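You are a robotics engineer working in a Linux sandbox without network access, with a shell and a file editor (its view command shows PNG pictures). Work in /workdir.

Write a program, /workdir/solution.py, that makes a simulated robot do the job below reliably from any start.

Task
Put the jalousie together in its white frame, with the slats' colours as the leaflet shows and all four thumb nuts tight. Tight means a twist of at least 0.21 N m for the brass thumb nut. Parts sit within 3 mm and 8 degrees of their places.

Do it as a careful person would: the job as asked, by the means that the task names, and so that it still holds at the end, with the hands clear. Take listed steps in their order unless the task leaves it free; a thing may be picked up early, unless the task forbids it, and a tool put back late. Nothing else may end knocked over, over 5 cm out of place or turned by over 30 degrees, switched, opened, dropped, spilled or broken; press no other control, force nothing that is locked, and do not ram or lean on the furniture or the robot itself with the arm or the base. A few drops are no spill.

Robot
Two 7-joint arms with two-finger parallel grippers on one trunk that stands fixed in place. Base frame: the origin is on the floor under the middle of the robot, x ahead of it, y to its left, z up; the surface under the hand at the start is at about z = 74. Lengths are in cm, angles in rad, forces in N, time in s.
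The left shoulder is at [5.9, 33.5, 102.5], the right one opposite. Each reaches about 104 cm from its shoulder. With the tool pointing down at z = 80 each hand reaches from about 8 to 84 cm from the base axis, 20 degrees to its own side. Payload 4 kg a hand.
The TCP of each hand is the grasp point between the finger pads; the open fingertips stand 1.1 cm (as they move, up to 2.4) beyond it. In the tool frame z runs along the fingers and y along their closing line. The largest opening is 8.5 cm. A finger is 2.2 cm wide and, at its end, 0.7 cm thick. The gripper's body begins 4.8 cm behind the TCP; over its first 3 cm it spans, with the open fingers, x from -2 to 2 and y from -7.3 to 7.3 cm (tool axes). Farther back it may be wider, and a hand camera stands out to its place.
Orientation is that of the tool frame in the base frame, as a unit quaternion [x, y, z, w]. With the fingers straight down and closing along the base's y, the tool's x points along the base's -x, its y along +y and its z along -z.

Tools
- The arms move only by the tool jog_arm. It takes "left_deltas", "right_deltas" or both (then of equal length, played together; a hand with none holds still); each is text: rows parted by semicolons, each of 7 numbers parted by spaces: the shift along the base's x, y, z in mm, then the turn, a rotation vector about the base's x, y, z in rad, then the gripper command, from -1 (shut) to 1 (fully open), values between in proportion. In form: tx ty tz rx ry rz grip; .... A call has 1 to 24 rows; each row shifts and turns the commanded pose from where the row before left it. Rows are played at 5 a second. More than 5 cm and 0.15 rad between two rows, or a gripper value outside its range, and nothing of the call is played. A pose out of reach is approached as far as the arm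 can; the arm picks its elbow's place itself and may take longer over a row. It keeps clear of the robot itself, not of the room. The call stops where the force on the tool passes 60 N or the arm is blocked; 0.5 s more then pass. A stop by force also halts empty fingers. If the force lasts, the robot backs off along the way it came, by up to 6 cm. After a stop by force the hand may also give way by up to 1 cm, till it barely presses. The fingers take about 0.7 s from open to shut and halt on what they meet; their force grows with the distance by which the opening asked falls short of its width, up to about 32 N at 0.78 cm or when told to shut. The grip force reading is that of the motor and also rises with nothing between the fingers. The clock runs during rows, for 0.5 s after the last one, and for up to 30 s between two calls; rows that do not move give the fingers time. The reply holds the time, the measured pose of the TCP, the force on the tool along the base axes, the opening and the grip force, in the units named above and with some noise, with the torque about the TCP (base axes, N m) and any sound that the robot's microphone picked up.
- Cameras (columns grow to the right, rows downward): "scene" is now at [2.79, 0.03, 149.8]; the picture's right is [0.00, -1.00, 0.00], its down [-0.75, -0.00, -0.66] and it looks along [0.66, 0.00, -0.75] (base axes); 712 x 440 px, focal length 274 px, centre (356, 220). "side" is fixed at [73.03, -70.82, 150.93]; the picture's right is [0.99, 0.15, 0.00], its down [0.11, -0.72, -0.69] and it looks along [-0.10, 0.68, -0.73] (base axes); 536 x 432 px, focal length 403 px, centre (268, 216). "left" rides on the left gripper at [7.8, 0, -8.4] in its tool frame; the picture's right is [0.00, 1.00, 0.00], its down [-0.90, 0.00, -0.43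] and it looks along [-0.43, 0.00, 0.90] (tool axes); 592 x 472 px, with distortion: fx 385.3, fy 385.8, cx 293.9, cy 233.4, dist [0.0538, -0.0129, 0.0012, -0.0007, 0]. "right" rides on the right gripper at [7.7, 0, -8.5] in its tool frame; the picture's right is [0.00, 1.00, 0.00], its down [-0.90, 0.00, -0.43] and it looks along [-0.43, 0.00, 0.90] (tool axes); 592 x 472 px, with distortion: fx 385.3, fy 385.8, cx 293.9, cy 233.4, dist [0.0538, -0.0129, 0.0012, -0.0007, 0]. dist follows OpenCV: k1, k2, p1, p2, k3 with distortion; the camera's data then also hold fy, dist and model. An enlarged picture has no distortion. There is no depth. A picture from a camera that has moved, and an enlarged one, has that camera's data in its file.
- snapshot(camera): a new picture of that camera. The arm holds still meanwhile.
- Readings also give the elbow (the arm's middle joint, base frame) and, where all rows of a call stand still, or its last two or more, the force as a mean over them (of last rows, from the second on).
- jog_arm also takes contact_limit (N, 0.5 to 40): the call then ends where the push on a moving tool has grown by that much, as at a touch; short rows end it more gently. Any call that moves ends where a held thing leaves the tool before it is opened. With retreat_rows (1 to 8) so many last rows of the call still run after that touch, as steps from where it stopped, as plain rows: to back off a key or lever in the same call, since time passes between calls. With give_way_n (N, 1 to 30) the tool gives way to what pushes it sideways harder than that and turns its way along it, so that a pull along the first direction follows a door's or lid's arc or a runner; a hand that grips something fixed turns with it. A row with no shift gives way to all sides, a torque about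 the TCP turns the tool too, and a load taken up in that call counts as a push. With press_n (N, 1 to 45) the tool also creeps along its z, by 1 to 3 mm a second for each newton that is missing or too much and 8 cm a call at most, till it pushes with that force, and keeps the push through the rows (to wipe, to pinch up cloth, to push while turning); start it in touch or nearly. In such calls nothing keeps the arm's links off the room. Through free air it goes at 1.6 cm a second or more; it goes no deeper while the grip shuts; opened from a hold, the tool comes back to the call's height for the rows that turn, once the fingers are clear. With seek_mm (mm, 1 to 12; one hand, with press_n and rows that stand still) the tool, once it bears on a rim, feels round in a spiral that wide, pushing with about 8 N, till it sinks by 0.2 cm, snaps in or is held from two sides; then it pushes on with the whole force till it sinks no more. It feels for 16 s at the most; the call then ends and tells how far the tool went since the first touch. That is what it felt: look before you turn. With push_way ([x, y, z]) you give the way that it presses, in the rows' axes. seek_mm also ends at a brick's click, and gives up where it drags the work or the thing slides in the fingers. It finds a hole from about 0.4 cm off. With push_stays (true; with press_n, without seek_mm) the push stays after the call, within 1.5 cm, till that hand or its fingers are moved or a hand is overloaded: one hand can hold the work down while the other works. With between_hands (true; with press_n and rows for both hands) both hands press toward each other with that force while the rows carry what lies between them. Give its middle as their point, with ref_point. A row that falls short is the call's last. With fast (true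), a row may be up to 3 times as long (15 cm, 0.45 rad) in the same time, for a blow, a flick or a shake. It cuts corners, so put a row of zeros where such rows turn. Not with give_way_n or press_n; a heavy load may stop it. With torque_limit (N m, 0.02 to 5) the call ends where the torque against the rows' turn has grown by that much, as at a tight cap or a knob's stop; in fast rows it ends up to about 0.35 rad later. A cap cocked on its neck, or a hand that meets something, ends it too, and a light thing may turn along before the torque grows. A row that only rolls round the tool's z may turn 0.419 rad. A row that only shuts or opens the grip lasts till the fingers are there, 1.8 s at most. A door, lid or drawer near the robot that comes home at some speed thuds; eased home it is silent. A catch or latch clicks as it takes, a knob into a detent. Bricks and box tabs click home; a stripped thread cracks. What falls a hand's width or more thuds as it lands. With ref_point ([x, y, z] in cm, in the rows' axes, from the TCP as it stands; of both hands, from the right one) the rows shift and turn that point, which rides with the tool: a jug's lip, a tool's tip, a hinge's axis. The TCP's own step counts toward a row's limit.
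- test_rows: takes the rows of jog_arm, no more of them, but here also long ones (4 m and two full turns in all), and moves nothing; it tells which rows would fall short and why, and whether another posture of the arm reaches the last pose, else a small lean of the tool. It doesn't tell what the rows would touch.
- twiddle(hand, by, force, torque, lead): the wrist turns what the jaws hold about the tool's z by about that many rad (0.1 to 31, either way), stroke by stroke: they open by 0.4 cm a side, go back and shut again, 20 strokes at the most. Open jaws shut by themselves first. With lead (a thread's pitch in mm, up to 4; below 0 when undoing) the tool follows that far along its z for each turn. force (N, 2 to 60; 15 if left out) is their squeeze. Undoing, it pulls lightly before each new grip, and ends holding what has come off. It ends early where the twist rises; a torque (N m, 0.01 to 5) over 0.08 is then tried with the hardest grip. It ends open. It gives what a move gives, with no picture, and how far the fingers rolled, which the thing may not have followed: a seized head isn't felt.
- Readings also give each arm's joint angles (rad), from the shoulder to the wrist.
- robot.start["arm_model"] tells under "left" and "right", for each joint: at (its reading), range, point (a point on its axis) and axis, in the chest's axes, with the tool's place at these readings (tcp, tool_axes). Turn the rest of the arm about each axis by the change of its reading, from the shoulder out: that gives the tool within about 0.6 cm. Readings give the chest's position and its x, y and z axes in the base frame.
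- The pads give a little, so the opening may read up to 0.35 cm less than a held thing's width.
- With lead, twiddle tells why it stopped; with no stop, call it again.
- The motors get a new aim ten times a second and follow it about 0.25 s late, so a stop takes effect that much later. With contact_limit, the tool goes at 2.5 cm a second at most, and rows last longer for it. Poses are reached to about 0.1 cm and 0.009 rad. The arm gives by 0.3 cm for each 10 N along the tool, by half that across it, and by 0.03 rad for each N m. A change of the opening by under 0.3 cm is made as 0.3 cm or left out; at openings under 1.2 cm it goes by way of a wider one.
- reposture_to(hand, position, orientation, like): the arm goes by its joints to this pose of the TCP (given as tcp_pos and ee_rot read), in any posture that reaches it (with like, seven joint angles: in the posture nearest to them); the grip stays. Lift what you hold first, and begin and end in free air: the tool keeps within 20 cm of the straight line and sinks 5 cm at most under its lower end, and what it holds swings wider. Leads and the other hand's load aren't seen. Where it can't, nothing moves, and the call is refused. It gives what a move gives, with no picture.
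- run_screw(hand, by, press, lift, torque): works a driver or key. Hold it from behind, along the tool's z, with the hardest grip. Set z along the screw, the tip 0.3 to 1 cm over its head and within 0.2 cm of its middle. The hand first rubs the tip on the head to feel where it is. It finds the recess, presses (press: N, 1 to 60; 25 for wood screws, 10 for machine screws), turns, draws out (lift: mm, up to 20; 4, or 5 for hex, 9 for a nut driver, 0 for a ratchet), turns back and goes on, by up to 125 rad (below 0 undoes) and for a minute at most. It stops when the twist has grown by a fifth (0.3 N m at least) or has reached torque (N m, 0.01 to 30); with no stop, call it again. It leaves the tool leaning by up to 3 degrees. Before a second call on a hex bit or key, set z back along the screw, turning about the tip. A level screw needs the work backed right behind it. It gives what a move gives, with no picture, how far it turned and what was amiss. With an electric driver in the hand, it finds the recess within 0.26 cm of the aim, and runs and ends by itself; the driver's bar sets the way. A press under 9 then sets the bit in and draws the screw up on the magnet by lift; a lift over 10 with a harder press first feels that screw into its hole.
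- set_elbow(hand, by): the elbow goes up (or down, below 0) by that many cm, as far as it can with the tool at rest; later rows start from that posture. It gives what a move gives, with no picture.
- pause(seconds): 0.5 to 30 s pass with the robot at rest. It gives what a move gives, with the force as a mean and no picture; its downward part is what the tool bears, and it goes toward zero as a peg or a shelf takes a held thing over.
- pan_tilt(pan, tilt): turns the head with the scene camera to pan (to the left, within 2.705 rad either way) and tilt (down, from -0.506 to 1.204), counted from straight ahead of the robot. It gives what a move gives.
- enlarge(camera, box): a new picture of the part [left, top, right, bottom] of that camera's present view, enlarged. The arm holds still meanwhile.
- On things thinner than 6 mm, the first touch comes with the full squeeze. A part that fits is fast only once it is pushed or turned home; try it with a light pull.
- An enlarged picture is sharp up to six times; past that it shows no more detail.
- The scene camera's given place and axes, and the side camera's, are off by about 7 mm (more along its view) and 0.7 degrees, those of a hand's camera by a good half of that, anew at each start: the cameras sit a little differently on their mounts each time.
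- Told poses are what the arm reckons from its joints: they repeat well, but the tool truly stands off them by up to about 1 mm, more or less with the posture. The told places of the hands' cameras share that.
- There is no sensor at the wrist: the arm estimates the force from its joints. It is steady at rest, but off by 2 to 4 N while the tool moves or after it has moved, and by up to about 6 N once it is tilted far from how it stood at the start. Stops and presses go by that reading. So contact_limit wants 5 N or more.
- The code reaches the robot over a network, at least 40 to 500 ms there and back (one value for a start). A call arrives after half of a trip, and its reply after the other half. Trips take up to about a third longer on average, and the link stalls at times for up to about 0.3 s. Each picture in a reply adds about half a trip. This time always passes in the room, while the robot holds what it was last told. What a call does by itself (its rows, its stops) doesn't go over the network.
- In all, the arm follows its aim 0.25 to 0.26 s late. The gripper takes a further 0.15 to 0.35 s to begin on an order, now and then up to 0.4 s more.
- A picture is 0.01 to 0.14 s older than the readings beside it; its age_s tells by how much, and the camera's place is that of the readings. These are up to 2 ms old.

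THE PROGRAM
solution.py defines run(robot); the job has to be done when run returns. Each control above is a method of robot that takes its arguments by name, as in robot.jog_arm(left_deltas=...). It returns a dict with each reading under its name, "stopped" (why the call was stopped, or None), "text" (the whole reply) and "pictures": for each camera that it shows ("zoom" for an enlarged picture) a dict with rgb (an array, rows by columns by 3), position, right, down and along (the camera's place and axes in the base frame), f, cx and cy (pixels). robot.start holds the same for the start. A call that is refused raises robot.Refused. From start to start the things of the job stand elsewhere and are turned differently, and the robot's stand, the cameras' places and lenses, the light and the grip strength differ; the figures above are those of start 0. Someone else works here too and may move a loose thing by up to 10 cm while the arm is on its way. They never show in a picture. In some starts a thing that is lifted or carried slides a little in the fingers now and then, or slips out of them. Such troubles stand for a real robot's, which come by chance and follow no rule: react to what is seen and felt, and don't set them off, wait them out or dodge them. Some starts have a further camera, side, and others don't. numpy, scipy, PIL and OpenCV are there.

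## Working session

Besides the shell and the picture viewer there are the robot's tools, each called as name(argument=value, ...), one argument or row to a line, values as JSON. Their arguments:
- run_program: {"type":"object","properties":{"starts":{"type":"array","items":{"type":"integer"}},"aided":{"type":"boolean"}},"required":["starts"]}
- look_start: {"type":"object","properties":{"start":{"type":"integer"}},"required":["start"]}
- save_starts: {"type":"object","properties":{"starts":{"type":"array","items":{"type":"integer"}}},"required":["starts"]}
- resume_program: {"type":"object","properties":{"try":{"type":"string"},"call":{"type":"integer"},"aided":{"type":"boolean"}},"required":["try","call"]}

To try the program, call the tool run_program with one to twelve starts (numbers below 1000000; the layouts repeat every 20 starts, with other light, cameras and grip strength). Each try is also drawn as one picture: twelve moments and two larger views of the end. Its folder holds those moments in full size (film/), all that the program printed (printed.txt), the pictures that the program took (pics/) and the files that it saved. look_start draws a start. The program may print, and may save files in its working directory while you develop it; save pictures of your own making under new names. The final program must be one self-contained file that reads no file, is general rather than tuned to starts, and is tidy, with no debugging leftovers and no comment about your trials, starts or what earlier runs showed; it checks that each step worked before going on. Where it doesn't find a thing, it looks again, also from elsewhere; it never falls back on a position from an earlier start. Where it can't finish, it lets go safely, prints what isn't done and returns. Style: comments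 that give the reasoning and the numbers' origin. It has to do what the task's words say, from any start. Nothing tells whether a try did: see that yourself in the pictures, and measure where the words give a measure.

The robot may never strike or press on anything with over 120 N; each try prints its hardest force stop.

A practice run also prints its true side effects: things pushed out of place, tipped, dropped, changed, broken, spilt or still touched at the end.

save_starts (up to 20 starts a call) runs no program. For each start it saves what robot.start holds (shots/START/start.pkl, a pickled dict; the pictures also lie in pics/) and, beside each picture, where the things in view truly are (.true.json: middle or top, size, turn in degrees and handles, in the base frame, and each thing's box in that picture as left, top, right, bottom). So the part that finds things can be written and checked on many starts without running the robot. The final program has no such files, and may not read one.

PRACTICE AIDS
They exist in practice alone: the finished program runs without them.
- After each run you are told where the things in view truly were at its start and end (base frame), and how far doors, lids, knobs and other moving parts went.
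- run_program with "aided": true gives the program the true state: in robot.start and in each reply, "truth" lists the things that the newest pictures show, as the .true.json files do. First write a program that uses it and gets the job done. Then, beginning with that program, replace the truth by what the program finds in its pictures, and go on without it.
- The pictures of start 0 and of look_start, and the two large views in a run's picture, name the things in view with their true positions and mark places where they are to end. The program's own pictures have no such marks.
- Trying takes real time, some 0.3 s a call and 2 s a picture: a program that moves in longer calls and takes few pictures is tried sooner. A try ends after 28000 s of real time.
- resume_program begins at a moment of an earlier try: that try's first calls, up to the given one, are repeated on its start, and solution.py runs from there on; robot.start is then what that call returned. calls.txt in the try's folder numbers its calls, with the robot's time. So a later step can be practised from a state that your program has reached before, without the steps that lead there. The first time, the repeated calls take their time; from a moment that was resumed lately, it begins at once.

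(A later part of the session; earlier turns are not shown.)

```bash
cd /workdir && cat src/e_find.py
```

```text
# ---------------------------------------------------------------------------------- finding

VIEW_ATTITUDES = np.array([attitude(yaw, lean, roll) for yaw in range(-80, 81, 20)
                           for lean in range(0, 51, 10) for roll in (0, 17, -17, 35, -35)])


class Finder(Bench):
    """Calibrates the cameras and finds the parts."""

    def __init__(self, robot):
        super().__init__(robot)
        self.mounts = {camera: np.eye(4) for camera in ("scene", "left", "right")}
        self.overview = None

    def view(self, picture, camera):
        return View(picture, self.mounts[camera], self.left.solids() + self.right.solids())

    def snap(self, camera):
        return self.view(self.link.call("snapshot", camera=camera)["pictures"][camera], camera)

    def zoom(self, point, half_width):
        """The scene camera's picture of so many cm to each side of a point; sharp up to six times."""
        whole = np.array([self.overview.width, self.overview.height])
        size = whole * np.clip(2 * half_width * self.overview.scale(point) / whole[0], 1 / 6, 1)
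        corner = np.clip(self.overview.project(point)[0] - size / 2, 0, whole - size)
        reply = self.link.call("enlarge", camera="scene", box=[int(round(v)) for v in (*corner, *corner + size)])
        return self.view(reply["pictures"]["zoom"], "scene")

    def viewpoint(self, arm, point, distance, wish, unlike=()):
        """Cost and tool pose for a look at point, near the attitude wished and unlike the given views."""
        tools = VIEW_ATTITUDES.copy()
        cameras = tools @ arm.camera
        tools[:, :3, 3] = point - distance * cameras[:, :3, 2] - cameras[:, :3, 3]
        costs = arm.strain(tools) + np.array([apart(t, wish)[1] for t in VIEW_ATTITUDES]) / 15
        for view in unlike:     # two views fix a thing's depth if they are 25 degrees apart
            costs += np.maximum(0, 25 - angle(cameras[:, :3, 2], point - view.eye)) / 3
        solids = self.solids()
        for i in np.argsort(costs)[:np.count_nonzero(costs < 14)]:
            points = apply(tools[i], gripper(WIDE).skin)
            if self.room(points, solids) > 2.5 and points[:, 2].min() > self.table + 7.5:
                return costs[i], tools[i]
        return np.inf, None

    def look(self, arm, point, distance, wish=attitude(lean=20), unlike=()):
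        tool = self.viewpoint(arm, point, distance, wish, unlike)[1]
        if tool is None:
            raise Trouble("the %s hand can't look there" % arm.name)
        self.park(self.other(arm))
        arm.asked = WIDE        # open fingers hide the least
        self.travel(arm, tool)
        return self.snap(arm.name)

    def look_twice(self, point, distance):
        """Two views of a point by the hand that gets there best."""
        arm = min(self.arms, key=lambda a: self.viewpoint(a, point, distance, attitude(lean=20))[0]
                  - 0.03 * a.side * (point[1] - self.frame[1, 3]))
        first = self.look(arm, point, distance)
        return [first, self.look(arm, point, distance, attitude(lean=20, roll=-25 * arm.side), [first])]

    # The frame and the cameras.

    def frame_in(self, view, guess, reach):
        """The frame's pose as this one view has it, within reach cm of the guess; None if it isn't there."""
        seeds = grid_of(guess, reach, reach, 0.5, (-2, 0, 2))
        guess = Fit([view], FRAME_OUTLINE, "white").search(seeds, 0.5, keep=4)[0]
        fit = Fit([view], FRAME, "white")
        # A camera is off most along its view, and the row of slots has false fits near the true one.
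        starts = [moved(guess, share * (guess[:3, 3] - view.eye)) for share in (0, -0.025, 0.025)]
        reaches = (0.5, 0.3, 0.2, 0.12, 0.07, 0.04)
        found = max((fit.adjust(start, (1,) * 6, reaches=reaches) for start in starts), key=fit.quality)
        return found if min(fit.quality(found)) > 0.72 else None

    def find_frame(self):
        """Search all the table within the arms' reach; returns the close view and the frame's pose in it."""
        for tilt in (0.9, 1.05, 0.75):
            self.link.call("pan_tilt", pan=0, tilt=tilt)
            self.link.call("pause", seconds=0.5)
            self.overview = self.snap("scene")
            seeds = grid_of(shift(62, 0, self.table + FRAME_HEIGHT), 28, 40, 1.5, range(-32, 33, 8))
            for guess in Fit([self.overview], FRAME_OUTLINE, "white").search(seeds, 1.5, level=True, keep=6)[:3]:
                view = self.zoom(guess[:3, 3], 20)
                found = self.frame_in(view, guess, 1)
                if found is not None:
                    self.frame = guess
                    return view, found
        raise Trouble("the frame isn't to be seen")

    def calibrate(self):
        """Fix the frame's pose and the three cameras' mounts from several views of the frame."""
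        scene, in_scene = self.find_frame()
        start, corners, sightings = self.frame, FRAME.corners[::12], []
        # Turns about all three axes show a mount's shift; a sideways move alone shows its roll.
        looks = ((-6, 0, 20, 0), (6, 0, 20, 0), (0, 20, 20, 35), (0, 80, 40, 0), (0, -20, 0, 0))
        for arm, count in ((self.right, 5), (self.left, 3)):
            views, mirror = [], -arm.side
            for y, yaw, lean, roll in looks[:count]:
                wish = attitude(mirror * yaw, lean, mirror * roll)
                view = self.look(arm, apply(start, (-2, mirror * y, 0)), 27, wish)
                found = self.frame_in(view, start, 3)
                if found is not None:
                    views.append((view.told, apply(inverse(view.pose) @ found, corners)))
            if len(views) < count - 1:
                raise Trouble("the %s camera doesn't see the frame" % arm.name)
            sightings.append(views)

        def unpack(x):
            return stepped(start, np.r_[x[:3], 0, 0, x[3]]), twist(x[4:].reshape(2, 6))

        def misses(x):
            frame, mounts = unpack(x)
            # A view's corners are off together by about 0.5 mm; a mount by 5 mm and 0.4 degrees.
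            off = [apply(inverse(told @ mount) @ frame, corners) - seen
                   for views, mount in zip(sightings, mounts) for told, seen in views]
            return np.r_[np.ravel(off) / (0.05 * np.sqrt(len(corners))), x[4:] / np.tile(np.repeat([0.5, 0.007], 3), 2)]

        best = least_squares(misses, np.zeros(16), x_scale="jac").x
        self.frame, (self.mounts["right"], self.mounts["left"]) = unpack(best)
        self.mounts["scene"] = inverse(scene.told) @ self.frame @ inverse(in_scene) @ scene.pose
        self.table = self.frame[2, 3] - FRAME_HEIGHT
        self.fixtures = BRACKETS.placed(self.frame @ shift(z=-FRAME_HEIGHT))

    def register(self, view, extra=()):
        """Correct a view's place by the frame in it: the arm is up to 1 mm off, and the frame has play."""
        fit = Fit([view], FRAME, "white", self.fixtures + self.part_solids() + list(extra))
        seen = fit.adjust(self.frame, (0.12, 0.12, 0.08, 0.15, 0.15, 0.3))
        if fit.quality(seen)[0] > 0.6:
            view.pose = self.frame @ inverse(seen) @ view.pose
        return view

    def follow_frame(self):
        """Measure the frame anew, with the arms away: any push may use up its 1 mm of play."""
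        self.park(*self.arms)
        fit = Fit([self.zoom(self.frame[:3, 3], 20)], FRAME, "white", self.fixtures + self.part_solids())
        found = fit.adjust(self.frame, (0.2, 0.2, 0.001, 0.001, 0.001, 0.6), level=True, reaches=(0.3, 0.2, 0.12, 0.07))
        if fit.quality(found)[0] > 0.6:
            for part in self.slats + self.battens + self.nuts:
                if part.fitted:
                    part.pose = found @ inverse(self.frame) @ part.pose
            self.frame = found

    def read_leaflet(self):
        """The slats' colours from the right, off the view from above: the largest patch of just those two."""
        for y, half_width in ((12, 28), (32, 28), (-12, 28), (0, 50)):
            view = self.zoom(apply(self.frame, (20, y, 6)), half_width)
            r, g, b = np.moveaxis(view.image, -1, 0) + 4
            teal, yellow = (r < 0.75 * g) & (b > 0.7 * g), (b < 0.65 * r) & (g > 0.6 * r) & (g < r)
            to_cm = view.scale(apply(self.frame, (20, y, 6)))
            # The stripes are parted by thin lines; all other coloured drawings are under 2.5 cm wide.
            patch = (teal | yellow).astype(np.uint8)
            patch = cv2.morphologyEx(patch, cv2.MORPH_CLOSE, np.ones((int(0.3 * to_cm) + 1,) * 2))
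            patch = cv2.morphologyEx(patch, cv2.MORPH_OPEN, np.ones((int(2.5 * to_cm),) * 2))
            count, labels, stats, centres = cv2.connectedComponentsWithStats(patch)
            for i in 1 + np.argsort(-stats[1:, cv2.CC_STAT_AREA]):
                row = int(centres[i, 1])
                columns = np.flatnonzero(labels[row] == i)
                behind = self.before_leaflets(view.at_height(centres[i], self.table)) < -3
                if behind and len(columns) > 24:
                    shares = [teal[row - 2:row + 3, stripe].mean() for stripe in np.array_split(columns[::-1], 8)]
                    if sum(share > 0.6 for share in shares) == 4 and sum(share < 0.4 for share in shares) == 4:
                        return ["teal" if share > 0.5 else "yellow" for share in shares]
        raise Trouble("the leaflet can't be read")

    def map_table(self):
        """With the arms away, note where the table shows its plain grey."""
        self.follow_frame()
        self.overview = view = self.snap("scene")
        cells = np.stack(np.meshgrid(np.arange(92), np.arange(220), indexing="ij"), -1) * self.CELL + self.MAP_FROM
        points = apply(self.frame, np.dstack([cells, np.full(cells.shape[:2], -FRAME_HEIGHT)]))
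        pixels = view.project(points)[0].astype(np.float32)
        colours = np.log(cv2.remap(view.image, pixels[..., 0], pixels[..., 1], cv2.INTER_LINEAR) + 4)
        change = colours - np.median(colours[(np.abs(cells - (-13, 0)) < (3, 20)).all(-1)], axis=0)
        plain = (np.ptp(change, axis=-1) < 0.18) & (np.abs(change.mean(-1) + 0.1) < 0.4)
        self.bare = ndimage.distance_transform_edt(np.pad(ndimage.median_filter(plain, 3), 1))[1:-1, 1:-1] * self.CELL

    # The loose parts.

    def fit(self, part, views):
        twins = self.part_solids(part, part.colour) + (FRAME.placed(self.frame) if part.colour == "white" else [])
        return Fit(views, part.kind.shape, part.colour, self.solids(part), twins)

    def laid_flat(self, part, t):
        """The pose t with its lowest face flat on what is under it; None if nothing is, within 8 mm."""
        spin = turn("z", 30 if part.kind is NUT else 0)     # a nut bears on its corners, as it does in the jaws
        up = max(part.kind.shape.solids[0].placed(t @ spin).normals, key=lambda normal: normal[2])
        t = stepped(t, np.r_[0, 0, 0, unit(np.cross(up, UP)) * np.radians(angle(up, UP))])
        skin = apply(t @ spin, part.kind.shape.skin) + 0.8 * UP
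        level = skin[:, 2].min()
        # The fixtures' rims are known to 4 mm only, so just what is under its middle counts of them.
        middle = np.c_[rod(4, 0.4, (0, 0), t[:2, 3])[0], np.full(4, level)]
        fall = min([level - self.table] + [solid.entry(middle, -UP).min() for solid in self.solids(part)]
                   + [solid.entry(skin, -UP).min() for solid in self.part_solids(part, sure=True)])
        return moved(t, (0.8 - fall) * UP) if 0 < fall < 1.6 else None

    def detect(self, part, views, seeds, reach, level=False, least=0.5, expected=None):
        """The part's best pose from these seeds; None if the pictures don't bear it out.

        The likely poses, the expected one or else those that lie flat, win a near tie. Pictures tell a
        small thing's tilt poorly, and a bar whose ends are out of sight fits anywhere along itself.
        """
        fit = self.fit(part, views)
        found = list(fit.search(seeds, reach, level)[:4])
        if level:
            slack = (0.3, 0.3, 0.1 if len(views) > 1 else 0.02, 0.3, 0.3, 4)
            likely = [] if expected is None else [fit.adjust(expected, slack, level)]
        else:
            slack = (0.3, 0.3, 0.3, 6, 6, 6)
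            if part.kind is NUT:        # from afar its hexagon looks the same either way up
                found += [t @ shift(z=0.7) @ DOWN for t in found[:2]]
            else:                       # a bar's roll shows least, and the search may stall short of it
                found += [fit.adjust(t @ turn("x", a), slack) for t in found[:2] for a in (0, 12, -12)]
            # Two views may disagree on the height by 5 mm, so it is left free till the choice is made.
            flat = [fit.adjust(t, (0.3, 0.3, 0.3, 0.01, 0.01, 6), level=True)
                    for t in (self.laid_flat(part, t) for t in found) if t is not None]
            likely = [t for t in flat if self.laid_flat(part, t) is not None]
        found = np.array([fit.adjust(t, slack, level, (0.12, 0.07, 0.04)) for t in found] + likely)
        scores = fit.score(found[:, None], fit.maps(0.04, found[0, :3, 3]))[:, 0]
        scores[len(found) - len(likely):] += 0.13 * np.abs(scores.max())
        if not level and part.kind is not NUT:      # the score alone favours a roll that shows more edges
            scores += [0.5 * fit.quality(t)[0] for t in found]
        best = found[scores.argmax()]
        edges, colour = fit.quality(best)
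        rested = None if level else self.laid_flat(part, best)
        if rested is not None and np.radians(apart(best, rested)[1]) * part.kind.shape.solids[0].radius < 0.2:
            best = rested
        # Two things can't be in one place, but a mere guess doesn't count against a close look.
        others = self.part_solids(part, sure=part.kind is not NUT)
        inside = min([0] + [solid.distance(apply(best, part.kind.shape.face)).min() for solid in others])
        return best if edges > least and colour > 0.5 and inside > -0.25 else None

    def best_of(self, part, views, poses, slack):
        """Which of a few possible poses (families x members) the part has, refined; None if it has none."""
        fit = self.fit(part, views)
        scores = fit.score(poses, fit.maps(0.1, poses[0, 0, :3, 3]))
        found = fit.adjust(poses.reshape(-1, 4, 4)[scores.argmax()], slack, reaches=(0.12, 0.07, 0.04))
        return found if min(fit.quality(found)) > 0.55 else None

    def blobs(self, view, part):
        """Patches of the part's colour that no known thing explains, the likeliest first.

        Each comes as points along its pixels' rays, from just over what lies behind to 4.5 cm before it.
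        """
        fit = self.fit(part, [view])
        pixels = np.stack(np.meshgrid(np.arange(view.width), np.arange(view.height)), -1)
        rays = view.rays(pixels)
        depth = np.minimum(view.depths(self.solids(part)), (self.table - view.eye[2]) / np.minimum(rays[..., 2], -0.05))
        behind = view.eye + rays * depth[..., None]
        to_cm = view.focal[0] / np.median(depth)
        mask = (fit.tints[0] > 0) & (self.before_leaflets(behind) > 0.3) & (view.depths(view.blind) == FAR)
        mask &= np.abs(apply(inverse(self.frame), behind)[..., :2]).max(-1) < 56
        mask = cv2.morphologyEx(mask.astype(np.uint8), cv2.MORPH_OPEN, np.ones((int(0.35 * to_cm) + 1,) * 2))
        count, labels, stats, centres = cv2.connectedComponentsWithStats(mask)
        areas = stats[:, cv2.CC_STAT_AREA] / to_cm ** 2
        whole = part.kind.shape.area.sum() / 4      # a convex body's mean outline
        found = []
        for i in sorted(np.flatnonzero(areas[1:] > part.kind.least) + 1, key=lambda i: abs(np.log(areas[i] / whole))):
            rows, columns = np.nonzero(labels == i)
            # A thing's middle is most likely near the middle of its patch.
            order = np.argsort(np.hypot(columns - centres[i, 0], rows - centres[i, 1]))
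            some = order[(np.linspace(0, 0.95, 24) ** 2 * len(order)).astype(int)]
            ways, ground = unit(rays[rows[some], columns[some]]), behind[rows[some], columns[some]]
            distances = (1.2, 0.5, 2.0) if part.kind is NUT else (2.0, 0.6, 3.2, 4.5)
            found.append(np.vstack([ground - distance * ways for distance in distances]))
        return found

    def examine(self, part, places):
        """Look closely where the part's middle may be, and fit it in any orientation."""
        try:
            views = self.look_twice(np.median(places, axis=0), part.kind.viewing)
        except Trouble:
            return False
        seeds = np.array([pose(place) for place in places]) @ part.kind.turns[:, None]
        # Edges between faces of one colour are faint, and an upturned nut shows many of them.
        part.pose = self.detect(part, views, seeds, part.kind.reach, least=0.55 if part.kind is NUT else 0.62)
        part.sure = part.pose is not None
        return part.sure

    def lookouts(self, part):
        """Views to search in: the scene camera's, then a hand's from above, first where it was last."""
        places = [apply(self.frame, (-4, y, -2)) for y in (0, 28, -30)]
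        if part.last_place is not None:
            places.sort(key=lambda place: np.linalg.norm(place - part.last_place))
            places.insert(0, part.last_place)
        for place in places:
            self.park(*self.arms)
            yield self.zoom(place, 22)
        for place in places:
            yield self.look(self.left if place[1] > self.frame[1, 3] else self.right, place, 33)

    def locate(self, part):
        """Make sure of the part's pose, searching for it if need be."""
        if part.sure:
            return
        if part.pose is not None:
            near = part.pose[:3, 3] + part.kind.reach * np.array(list(itertools.product((0, -1, 1), repeat=3)))
            part.lose()
            if self.examine(part, near):
                return
        for view in self.lookouts(part):
            for places in self.blobs(view, part)[:2]:
                if self.examine(part, places):
                    return
        raise Trouble("a %s %s isn't to be found" % (part.colour if part.kind is SLAT else "loose", part.kind.name))

    def find_stock(self, parts, height, fixture):
        """Find parts that wait side by side, pointing away from the robot, and place their fixture."""
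        self.park(*self.arms)
        kind, middles = parts[0].kind, []
        scene = self.zoom(apply(self.frame, (-3, 0, -2)), 52)
        level = pose((*self.frame[:2, 3], self.table + height), self.frame[:3, :3])
        for part in parts[::4]:
            seeds = grid_of(level, 14, 48, 0.7, (-12, -6, 0, 6, 12))
            middles.append(self.fit(part, [scene]).search(seeds, 0.7, level=True, keep=8)[0])
        middle = pose(np.mean([t[:3, 3] for t in middles], axis=0), middles[0][:3, :3])
        views = self.look_twice(middle[:3, 3], kind.viewing + 2)
        for part in parts:
            part.pose = self.detect(part, views, grid_of(middle, 2.5, 18, 0.4, (-3, 0, 3)), 0.4, level=True)
            part.sure = part.pose is not None
        found = [part.pose for part in parts if part.sure]
        if found:
            self.fixtures += fixture.placed(pose((*np.mean(found, axis=0)[:2, 3], self.table), found[0][:3, :3]))

    def spot_nuts(self):
        """Rough poses of the loose nuts from the scene camera; anyone may have moved them since the last look."""
        self.follow_frame()
        missing = [nut for nut in self.nuts if not nut.fitted]
        for nut in missing:
            nut.lose()
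        for y in (-30, 0, 28):
            if not missing:
                break
            view = self.zoom(apply(self.frame, (-4, y, -3)), 21)
            for places in self.blobs(view, missing[0])[:7]:
                while missing:      # nuts that touch make one patch
                    seeds = np.array([pose(place) for place in places]) @ NUT.turns[::2, None]
                    found = self.detect(missing[0], [view], seeds, 0.5, least=0.75)
                    if found is None:
                        break
                    # One view leaves the distance open: the nut is as far off as it can be without sinking in.
                    ray, solids = unit(found[:3, 3] - view.eye), self.solids(sure=True)
                    for distance in np.arange(-1.5, 3, 0.15):
                        t = moved(found, distance * ray)
                        if self.room(apply(t, NUT.shape.corners), solids, 0.1) < 0.05:
                            break
                    if any(nut.pose is not None and apart(nut.pose, t)[0] < 1.6 for nut in self.nuts):
                        break
                    missing.pop(0).pose = t
```

View /workdir/runs/026_start114/film.png

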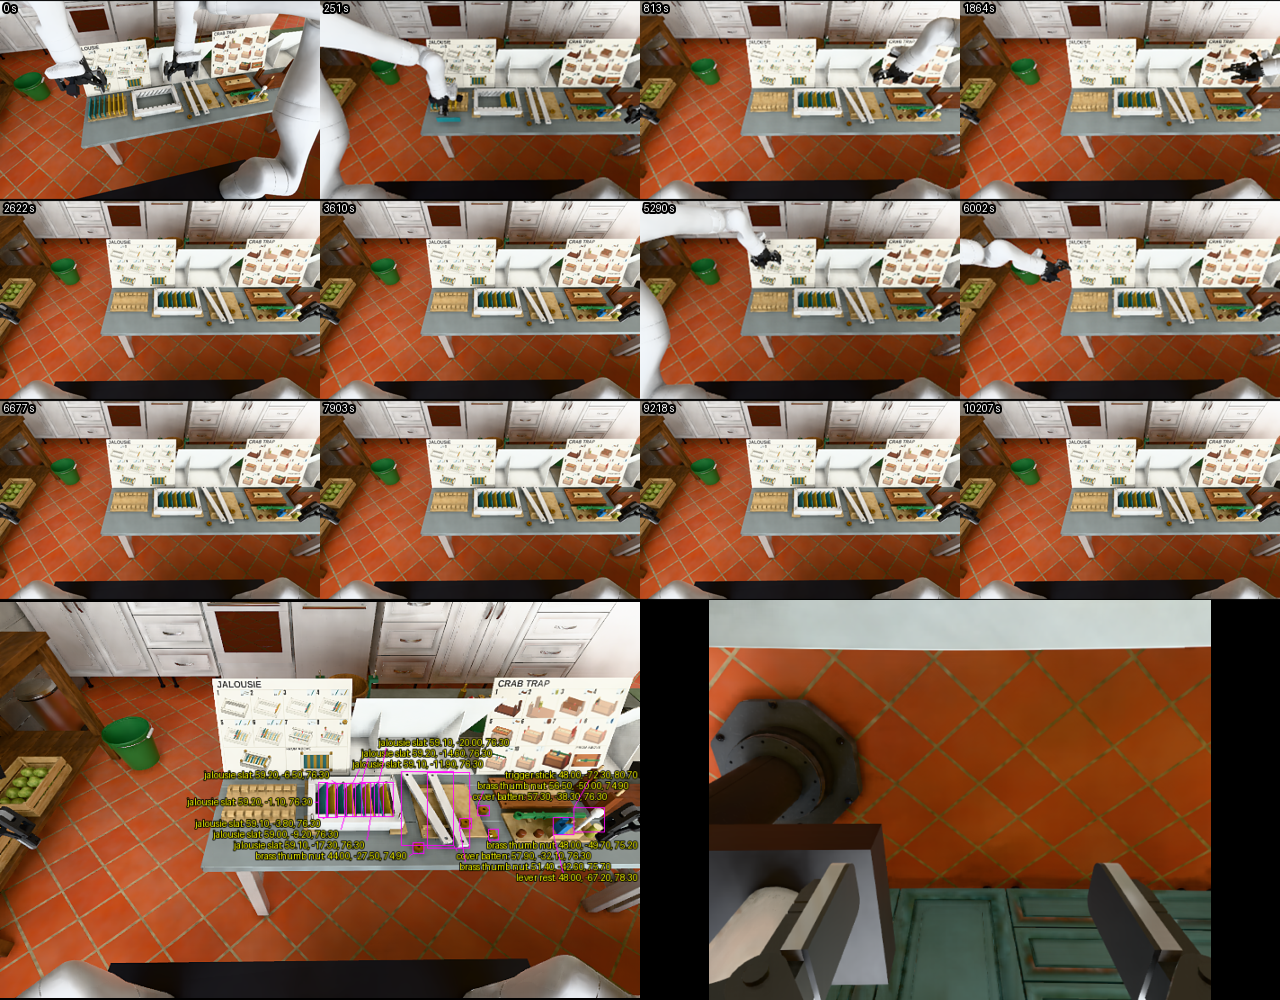

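```bash
cd /workdir && cat src/c_arm.py
```

```text
# ------------------------------------------------------------------------------------- arms

class Trouble(Exception):
    """A step went wrong; a fresh look and another try may mend it."""


DOWN = turn("x", 180)       # the tool pointing down, with its camera on the far side
WIDE = 8.5                  # the largest opening
HOVER = 7.0                 # this far back along the tool, the hand camera has a grip point mid-picture


def attitude(yaw=0, lean=0, roll=0):
    """A tool orientation; lean brings the wrist toward the robot, roll takes it to the right."""
    return turn("z", yaw) @ turn("x", roll) @ turn("y", -lean) @ DOWN


def back(distance):
    return shift(z=-distance)


def fingertip(gap):
    """How far the tips stand beyond the TCP: 2.4 nearly shut, 1.1 wide open, on the linkage's arc."""
    return 2.38 - 1.28 * (max(gap - 1.5, 0) / 7) ** 2


@functools.lru_cache(None)
def gripper(gap):
    """The hand as boxes in the tool's axes, from its data sheet and from pictures of it."""
    tip, inner = fingertip(gap), gap / 2
    # A finger in steps from its chamfered end: half width, thickness, from and to behind the tip.
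    finger = ((0.7, 0.7, 0, 0.4), (1.1, 0.75, 0.4, 2.0), (1.1, 1.4, 2.0, 3.8),
              (1.4, 2.4, 3.8, 4.6), (1.9, 3.4, 4.6, 6.0))
    prisms = [box((-half, half), (s * inner, s * (inner + thick)), (tip - start, tip - end))
              for half, thick, start, end in finger for s in SIGNS]
    knuckle = max(6.4, inner + 3.1)
    prisms += [box((-2, 2), (-max(5, inner + 3.1), max(5, inner + 3.1)), (tip - 6, tip - 7.2)),
               box((-2, 2), (-knuckle, knuckle), (tip - 7.2, -7.8)),
               box((-4, 4), (-6.4, 6.4), (-7.8, -10)), box((-4.6, 4.6), (-4.6, 4.6), (-10, -20)),
               box((5.8, 9.8), (-2, 2), (-6.4, -11.5)),         # the camera
               box((-6.2, -3), (-1.7, 1.7), (-7.3, -11.5)),     # the block opposite
               box((4, 8), (-4.6, 4.6), (-14, -19))]            # the wrist's white housing
    return Shape(prisms, gap=1.0, drawn=False)


def between(a, b, shares):
    """Tool poses from a to b. Tilt and yaw blend apart, so the wrist never goes the long way round."""
    ends = []
    for t in (a, b):
        tilt = unit(np.cross(-UP, t[:3, 2])) * np.radians(angle(-UP, t[:3, 2]))
        ahead = Rotation.from_rotvec(-tilt).apply(t[:3, 0])
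        ends.append(np.r_[t[:3, 3], tilt, np.arctan2(ahead[1], ahead[0])])
    blend = ends[0] + np.asarray(shares)[:, None] * (ends[1] - ends[0])
    return twist(blend[:, :6]) @ twist(blend[:, 6:] * (0, 0, 0, 0, 0, 1)) @ DOWN


def trace(corners, pace):
    """One pose for each row of a way through the corners. A still row at each keeps it from being cut."""
    poses = []
    for a, b in zip(corners, corners[1:]):
        rough = between(a, b, np.linspace(0, 1, 5))
        swept = sum(apart(*pair)[1] for pair in zip(rough, rough[1:]))
        count = int(np.ceil(max(apart(a, b)[0] / pace, swept / min(7.5, 4 * pace))))    # a row may turn 8.6 deg
        if apart(a, b)[0] + swept > 1e-3:
            poses += [*between(a, b, np.arange(1, count + 1) / count), b]
    return poses or [corners[-1]]


class Arm:
    """One arm: its reach, its commanded pose (aim), and the part it holds (at grasp, from the tool)."""

    HOME = [0, 0.5, 0, 1.8, 0, 0.8, 0]      # joint angles with the elbow up and the wrist untwisted

    def __init__(self, link, name):
        self.link, self.name, self.side = link, name, 1 if name == "left" else -1
        model = link.robot.start["arm_model"][name]
        joints = np.array(model["point"] + [model["tcp"]]) + link.robot.start["chest position"]
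        self.shoulder = joints[1]
        self.upper, self.fore, self.hand = np.linalg.norm(np.diff(joints[[1, 3, 5, 7]], axis=0), axis=1)
        self.home = pose((32, 58 * self.side, 100)) @ DOWN      # beside the work, out of the head's sight
        self.camera = inverse(self.pose) @ View(link.robot.start["pictures"][name]).told
        self.aim, self.asked = self.pose, WIDE
        self.held = self.grasp = self.width = None

    def reading(self, what):
        return np.array(self.link.last[self.name + "_" + what])

    @property
    def pose(self):
        return pose(self.reading("tcp_pos"), Rotation.from_quat(self.reading("ee_rot")).as_matrix())

    @property
    def gap(self):
        return float(self.reading("finger_gap"))

    def solids(self):
        return gripper(round(self.gap, 1)).placed(self.pose)

    def strain(self, poses):
        """How awkward tool poses are with the elbow up: 0 at ease, 4 at a joint's limit, inf beyond reach."""
        way = poses[..., :3, 2]
        to = poses[..., :3, 3] - self.hand * way - self.shoulder
        reach = np.linalg.norm(to, axis=-1, keepdims=True)
        hinge = unit(np.cross((0, 0.15 * self.side, 1), to))
        along = np.clip((self.upper ** 2 - self.fore ** 2 + reach ** 2) / (2 * reach), -self.upper, self.upper)
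        forearm = to - along * unit(to) - np.sqrt(self.upper ** 2 - along ** 2) * np.cross(unit(to), hinge)
        wrist = np.cross(forearm, way)
        bend, swing, roll = (np.degrees(np.arccos(np.clip((unit(a) * unit(b)).sum(-1), -1, 1))) for a, b in (
            (forearm, way), (hinge, wrist), (wrist, -poses[..., :3, 1])))
        reach, full = reach[..., 0], self.upper + self.fore
        # Each term is 1 where its joint is as near its end, or the wrist as near straight, as works well.
        terms = ((reach - full + 9) / 7.5, (36 - reach) / 10, (35 - bend) / 22, (bend - 85) / 25,
                 (swing - 30) / 90, (roll - 30) / 120, (way[..., 2] + 0.7) / 0.35)
        return np.where(reach < full - 0.9, 4 * sum(np.maximum(term, 0) ** 2 for term in terms), np.inf)

    def raised(self, t, level):
        """The pose t at no less than this height; a stretched arm has to draw in as it rises."""
        t = moved(t, max(0, level - t[2, 3]) * UP)
        inward = unit((self.shoulder - t[:3, 3]) * (1, 1, 0))
        ways = np.array([moved(t, distance * inward) for distance in np.arange(0, 6, 0.5)])
        return ways[np.isfinite(self.strain(ways)).argmax()]

    def rows(self, poses, gaps=()):
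        """The rows from the present aim through the poses, as the robot takes them."""
        steps = [step(a, b) for a, b in zip([self.aim, *poses], poses)]
        return {self.name + "_deltas": ";".join(
            " ".join("%.5f" % v for v in (*by[:3] * 10, *by[3:], 2 * gap / WIDE - 1))
            for by, gap in zip(steps, gaps or itertools.repeat(self.asked)))}

    def play(self, poses, gaps=(), give=0.45, **options):
        """Go through the poses, one to a row; tells whether the last was reached without a stop.

        gaps: the jaws' opening in each row; give: how far a load may keep the tool from its aim.
        """
        for first in range(0, len(poses), 24):
            batch, openings = poses[first:first + 24], gaps[first:first + 24]
            reply = self.link.call("jog_arm", **self.rows(batch, openings), **options)
            self.asked = openings[-1] if openings else self.asked
            # A row out of reach isn't reported as a stop, but like one it resets the commanded pose.
            distance, degrees = apart(self.pose, batch[-1])
            arrived = not reply["stopped"] and distance < give and degrees < 6 * give
            self.aim = batch[-1] if arrived else self.pose
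            if self.held and self.gap < 0.4 * self.width:
                part = self.let_go()
                part.lose()
                raise Trouble("a %s slipped out of the %s hand" % (part.kind.name, self.name))
            if not arrived:
                return False
        return True

    def move(self, *corners, pace=4.0):
        if not self.play(trace([self.aim, *corners], pace)):
            raise Trouble("the %s arm stopped short (%s)" % (self.name, self.link.last["stopped"]))

    def toward(self, target):
        """The aim that brings the measured pose to target: the joints stick by up to a millimetre."""
        return stepped(self.aim, step(self.pose, target))

    def settle(self, target):
        for _ in range(3):
            distance, degrees = apart(self.pose, target)
            if distance < 0.035 and degrees < 0.13:
                break
            self.move(self.toward(target), pace=2.0)

    def feel(self, target, limit=7, pace=0.2):
        """Creep to target, stopping at a touch; tells how far short of it the tool is, along its way.

        The force reading wanders by 4 N, hence the limit. At 1 cm/s a stop comes 2.5 mm late: 8 N more.
        """
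        way = unit(target[:3, 3] - self.pose[:3, 3])
        self.play(trace([self.aim, self.toward(target)], pace), contact_limit=limit)
        return way @ (target[:3, 3] - self.pose[:3, 3])

    def jaws(self, gap):
        self.play([self.aim], [gap], give=1.0)

    def let_go(self):
        """Book the held part as lying where the hand has it."""
        part, self.held = self.held, None
        part.pose = self.pose @ self.grasp
        return part

    def can_follow(self, poses):
        """The robot's own verdict on a way: it knows the present posture and the other arm."""
        some = [poses[i] for i in sorted(set(np.linspace(0, len(poses) - 1, 24).round().astype(int)))]
        return self.name + " hand would fall short" not in self.link.robot.test_rows(**self.rows(some))

    def swing_to(self, target):
        """Go by the joints, which also untwists the arm. For free air only."""
        try:
            self.link.call("reposture_to", hand=self.name, position=target[:3, 3].tolist(), like=self.HOME,
                           orientation=Rotation.from_matrix(target[:3, :3]).as_quat().tolist())
        except self.link.robot.Refused as why:
            raise Trouble("the %s arm has no way to its pose (%s)" % (self.name, why))
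        self.aim = target if apart(self.pose, target)[0] < 0.45 else self.pose


class Link:
    """The robot and its latest readings."""

    def __init__(self, robot):
        self.robot, self.last = robot, robot.start

    def call(self, control, **arguments):
        self.last = {**self.last, **getattr(self.robot, control)(**arguments)}
        return self.last


# ------------------------------------------------------------------------------------ parts

# tool: the tool's pose in the part's axes; width: what the jaws then span; opening: to get round it;
# scrape: how much farther the tool goes to take it, so that the tips brush what it lies on.
Grip = namedtuple("Grip", "tool width opening cost scrape", defaults=[0, 0])
# flips: turns that leave it looking the same; turns: orientations to search from, a reach apart at
# its ends; viewing: camera distance that shows it whole; least: cm2 of its colour worth a look.
Kind = namedtuple("Kind", "name shape flips turns reach viewing least")


def bar_grip(top, sink, lean, along, width):
    """The tool over a bar's top face, with the fingertips' lowest corner sink below that face."""
    slant = np.radians(abs(lean))
    past = (sink - 0.7 * np.sin(slant)) / np.cos(slant)
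    return shift(along, 0, top) @ attitude(lean=lean) @ back(fingertip(width) - past)


def turns(yaws, pitches, rolls):
    return np.array([turn("z", a) @ turn("y", b) @ turn("x", c) for a in yaws for b in pitches for c in rolls])


BAR_FLIPS = np.array([np.eye(4)] + [turn(axis, 180) for axis in "xyz"])
SLAT = Kind("slat", SLAT_SHAPE, BAR_FLIPS,
            turns(range(0, 180, 10), (0, 12, -12, 25, -25), range(0, 180, 30)), 1.0, 25, 3.0)
BATTEN = Kind("batten", BATTEN_SHAPE, BAR_FLIPS,
              turns(range(0, 180, 6), (0, 6, -6, 13, -13), range(0, 180, 45)), 1.0, 32, 15.0)
NUT = Kind("nut", NUT_SHAPE, turns(range(0, 360, 60), [0], [0]),
           np.array([t @ turn("z", spin) for spin in (0, 20, 40) for t in [np.eye(4), DOWN, *(
               turn("z", a) @ turn("y", b) for b in range(22, 160, 22) for a in range(0, 360, 24))]]), 0.5, 19, 1.0)

# A slat is held by its top 1.3 cm: then it is 1.5 cm into its slot before the fingers near the frame.
# An opening of 1.8 leaves 6 mm to the slat and 8 mm to its neighbours in the rack.
SLOT_GRIPS = [Grip(bar_grip(2, 1.3, lean, 0, 0.6), 0.6, 1.8, abs(lean - 15) / 20) for lean in (15, 25, 5, 35)]
FACE_GRIPS = [Grip(bar_grip(2, sink, lean, along, 0.6), 0.6, 1.8,
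                   abs(lean - 15) / 20 + abs(along) / 2 + 3 * (1.3 - sink))
              for lean in (15, 0, 30, -15, 45, -30) for along in (0, 2, -2, 4, -4) for sink in (1.3, 0.8)]
# A slat that lies flat can only be taken by its edges. Tips that are 2 mm off the table ride over it.
EDGE_GRIPS = [Grip(turn("x", 90) @ bar_grip(0.3, sink, lean, along, 4.0), 4.0, opening,
                   abs(lean - 10) / 20 + abs(along) / 4 + 3 * (0.9 - sink) + (5.0 - opening), max(0, 0.63 - sink))
              for lean in (0, 15, -15, 30) for along in (-2.5, 2.5, -4.5, 4.5, 0)
              for sink in (0.9, 0.48) for opening in (5.0, 4.5)]
BATTEN_GRIPS = [Grip(bar_grip(0.5, sink, lean, along, 2.8), 2.8, 4.0,
                     abs(lean - 20) / 30 + abs(along) / 3 + 2 * (1.2 - sink))
                for lean in (20, 10, 30, 0, 40, -15) for along in (0, -3, 3) for sink in (1.2, 0.8)]
SIDE_GRIPS = [Grip(turn("x", 90) @ bar_grip(1.4, 1.3, lean, along, 1.0), 1.0, 2.2, 2 + abs(along) / 3)
              for lean in (0, 15, 30) for along in (0, -4, 4)]


def nut_grip(lean, past, spin=0):
    """The tips end past cm beyond the hexagon's middle: at 0.75 they clear the batten by 2.5 mm.

    The jaws close farthest, to 2.52, and hold steadiest where they meet two of its corners.
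    """
    width = 2.9 * np.cos(np.radians(30 - abs(spin)))
    return Grip(turn("z", 30 + spin) @ shift(z=0.35) @ attitude(lean=lean) @ back(fingertip(width) - past),
                width, width + 1.2, abs(lean) / 60 + abs(spin) / 30 + 3 * (0.75 - past))


WRENCH_GRIPS = [nut_grip(lean, past) for lean in (0, 10, 20, 30, 40, 45) for past in (0.75, 0.5)]
ANY_NUT_GRIPS = [nut_grip(lean, past, spin) for lean in range(-165, 181, 15) for past in (0.75, 0.4, 0.05, -0.2)
                 for spin in (0, 15, -15, 30)]
ALL_GRIPS = {"slat": FACE_GRIPS + EDGE_GRIPS, "batten": BATTEN_GRIPS + SIDE_GRIPS, "nut": ANY_NUT_GRIPS}

# Tilts at which a part may be let go on the table, the best first. A batten on its narrow side tips over
# from 20 degrees on. A nut rights itself from up to 38 degrees; one that is upside down is too far round
# for a single grip, and first goes on its side. A nut is tilted about the line that its jaws close along.
SLAT_RESTS = [np.eye(4)]
BATTEN_RESTS = turns([0], [0], (0, 45, -45))
NUT_RESTS, NUT_SIDE_RESTS = ([turn("y", tilt) @ turn("z", spin) for tilt in tilts for spin in (-30, -60)]
                             for tilts in ((0, 18, -18), (90, 105)))


class Part:
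    """A loose part. pose is None while it isn't found; sure once a hand camera has measured it."""

    def __init__(self, kind, colour):
        self.kind, self.colour = kind, colour
        self.pose = self.last_place = None
        self.sure = self.fitted = False
        self.blocked = 0        # how often in a row it couldn't be taken

    def lose(self):
        if self.pose is not None:
            self.last_place = self.pose[:3, 3]
        self.pose, self.sure = None, False

    def nearest_flip(self, t, like):
        """The pose t, relabelled by the part's symmetry to be nearest to like."""
        return min(t @ self.kind.flips, key=lambda flipped: apart(flipped, like)[1])
```

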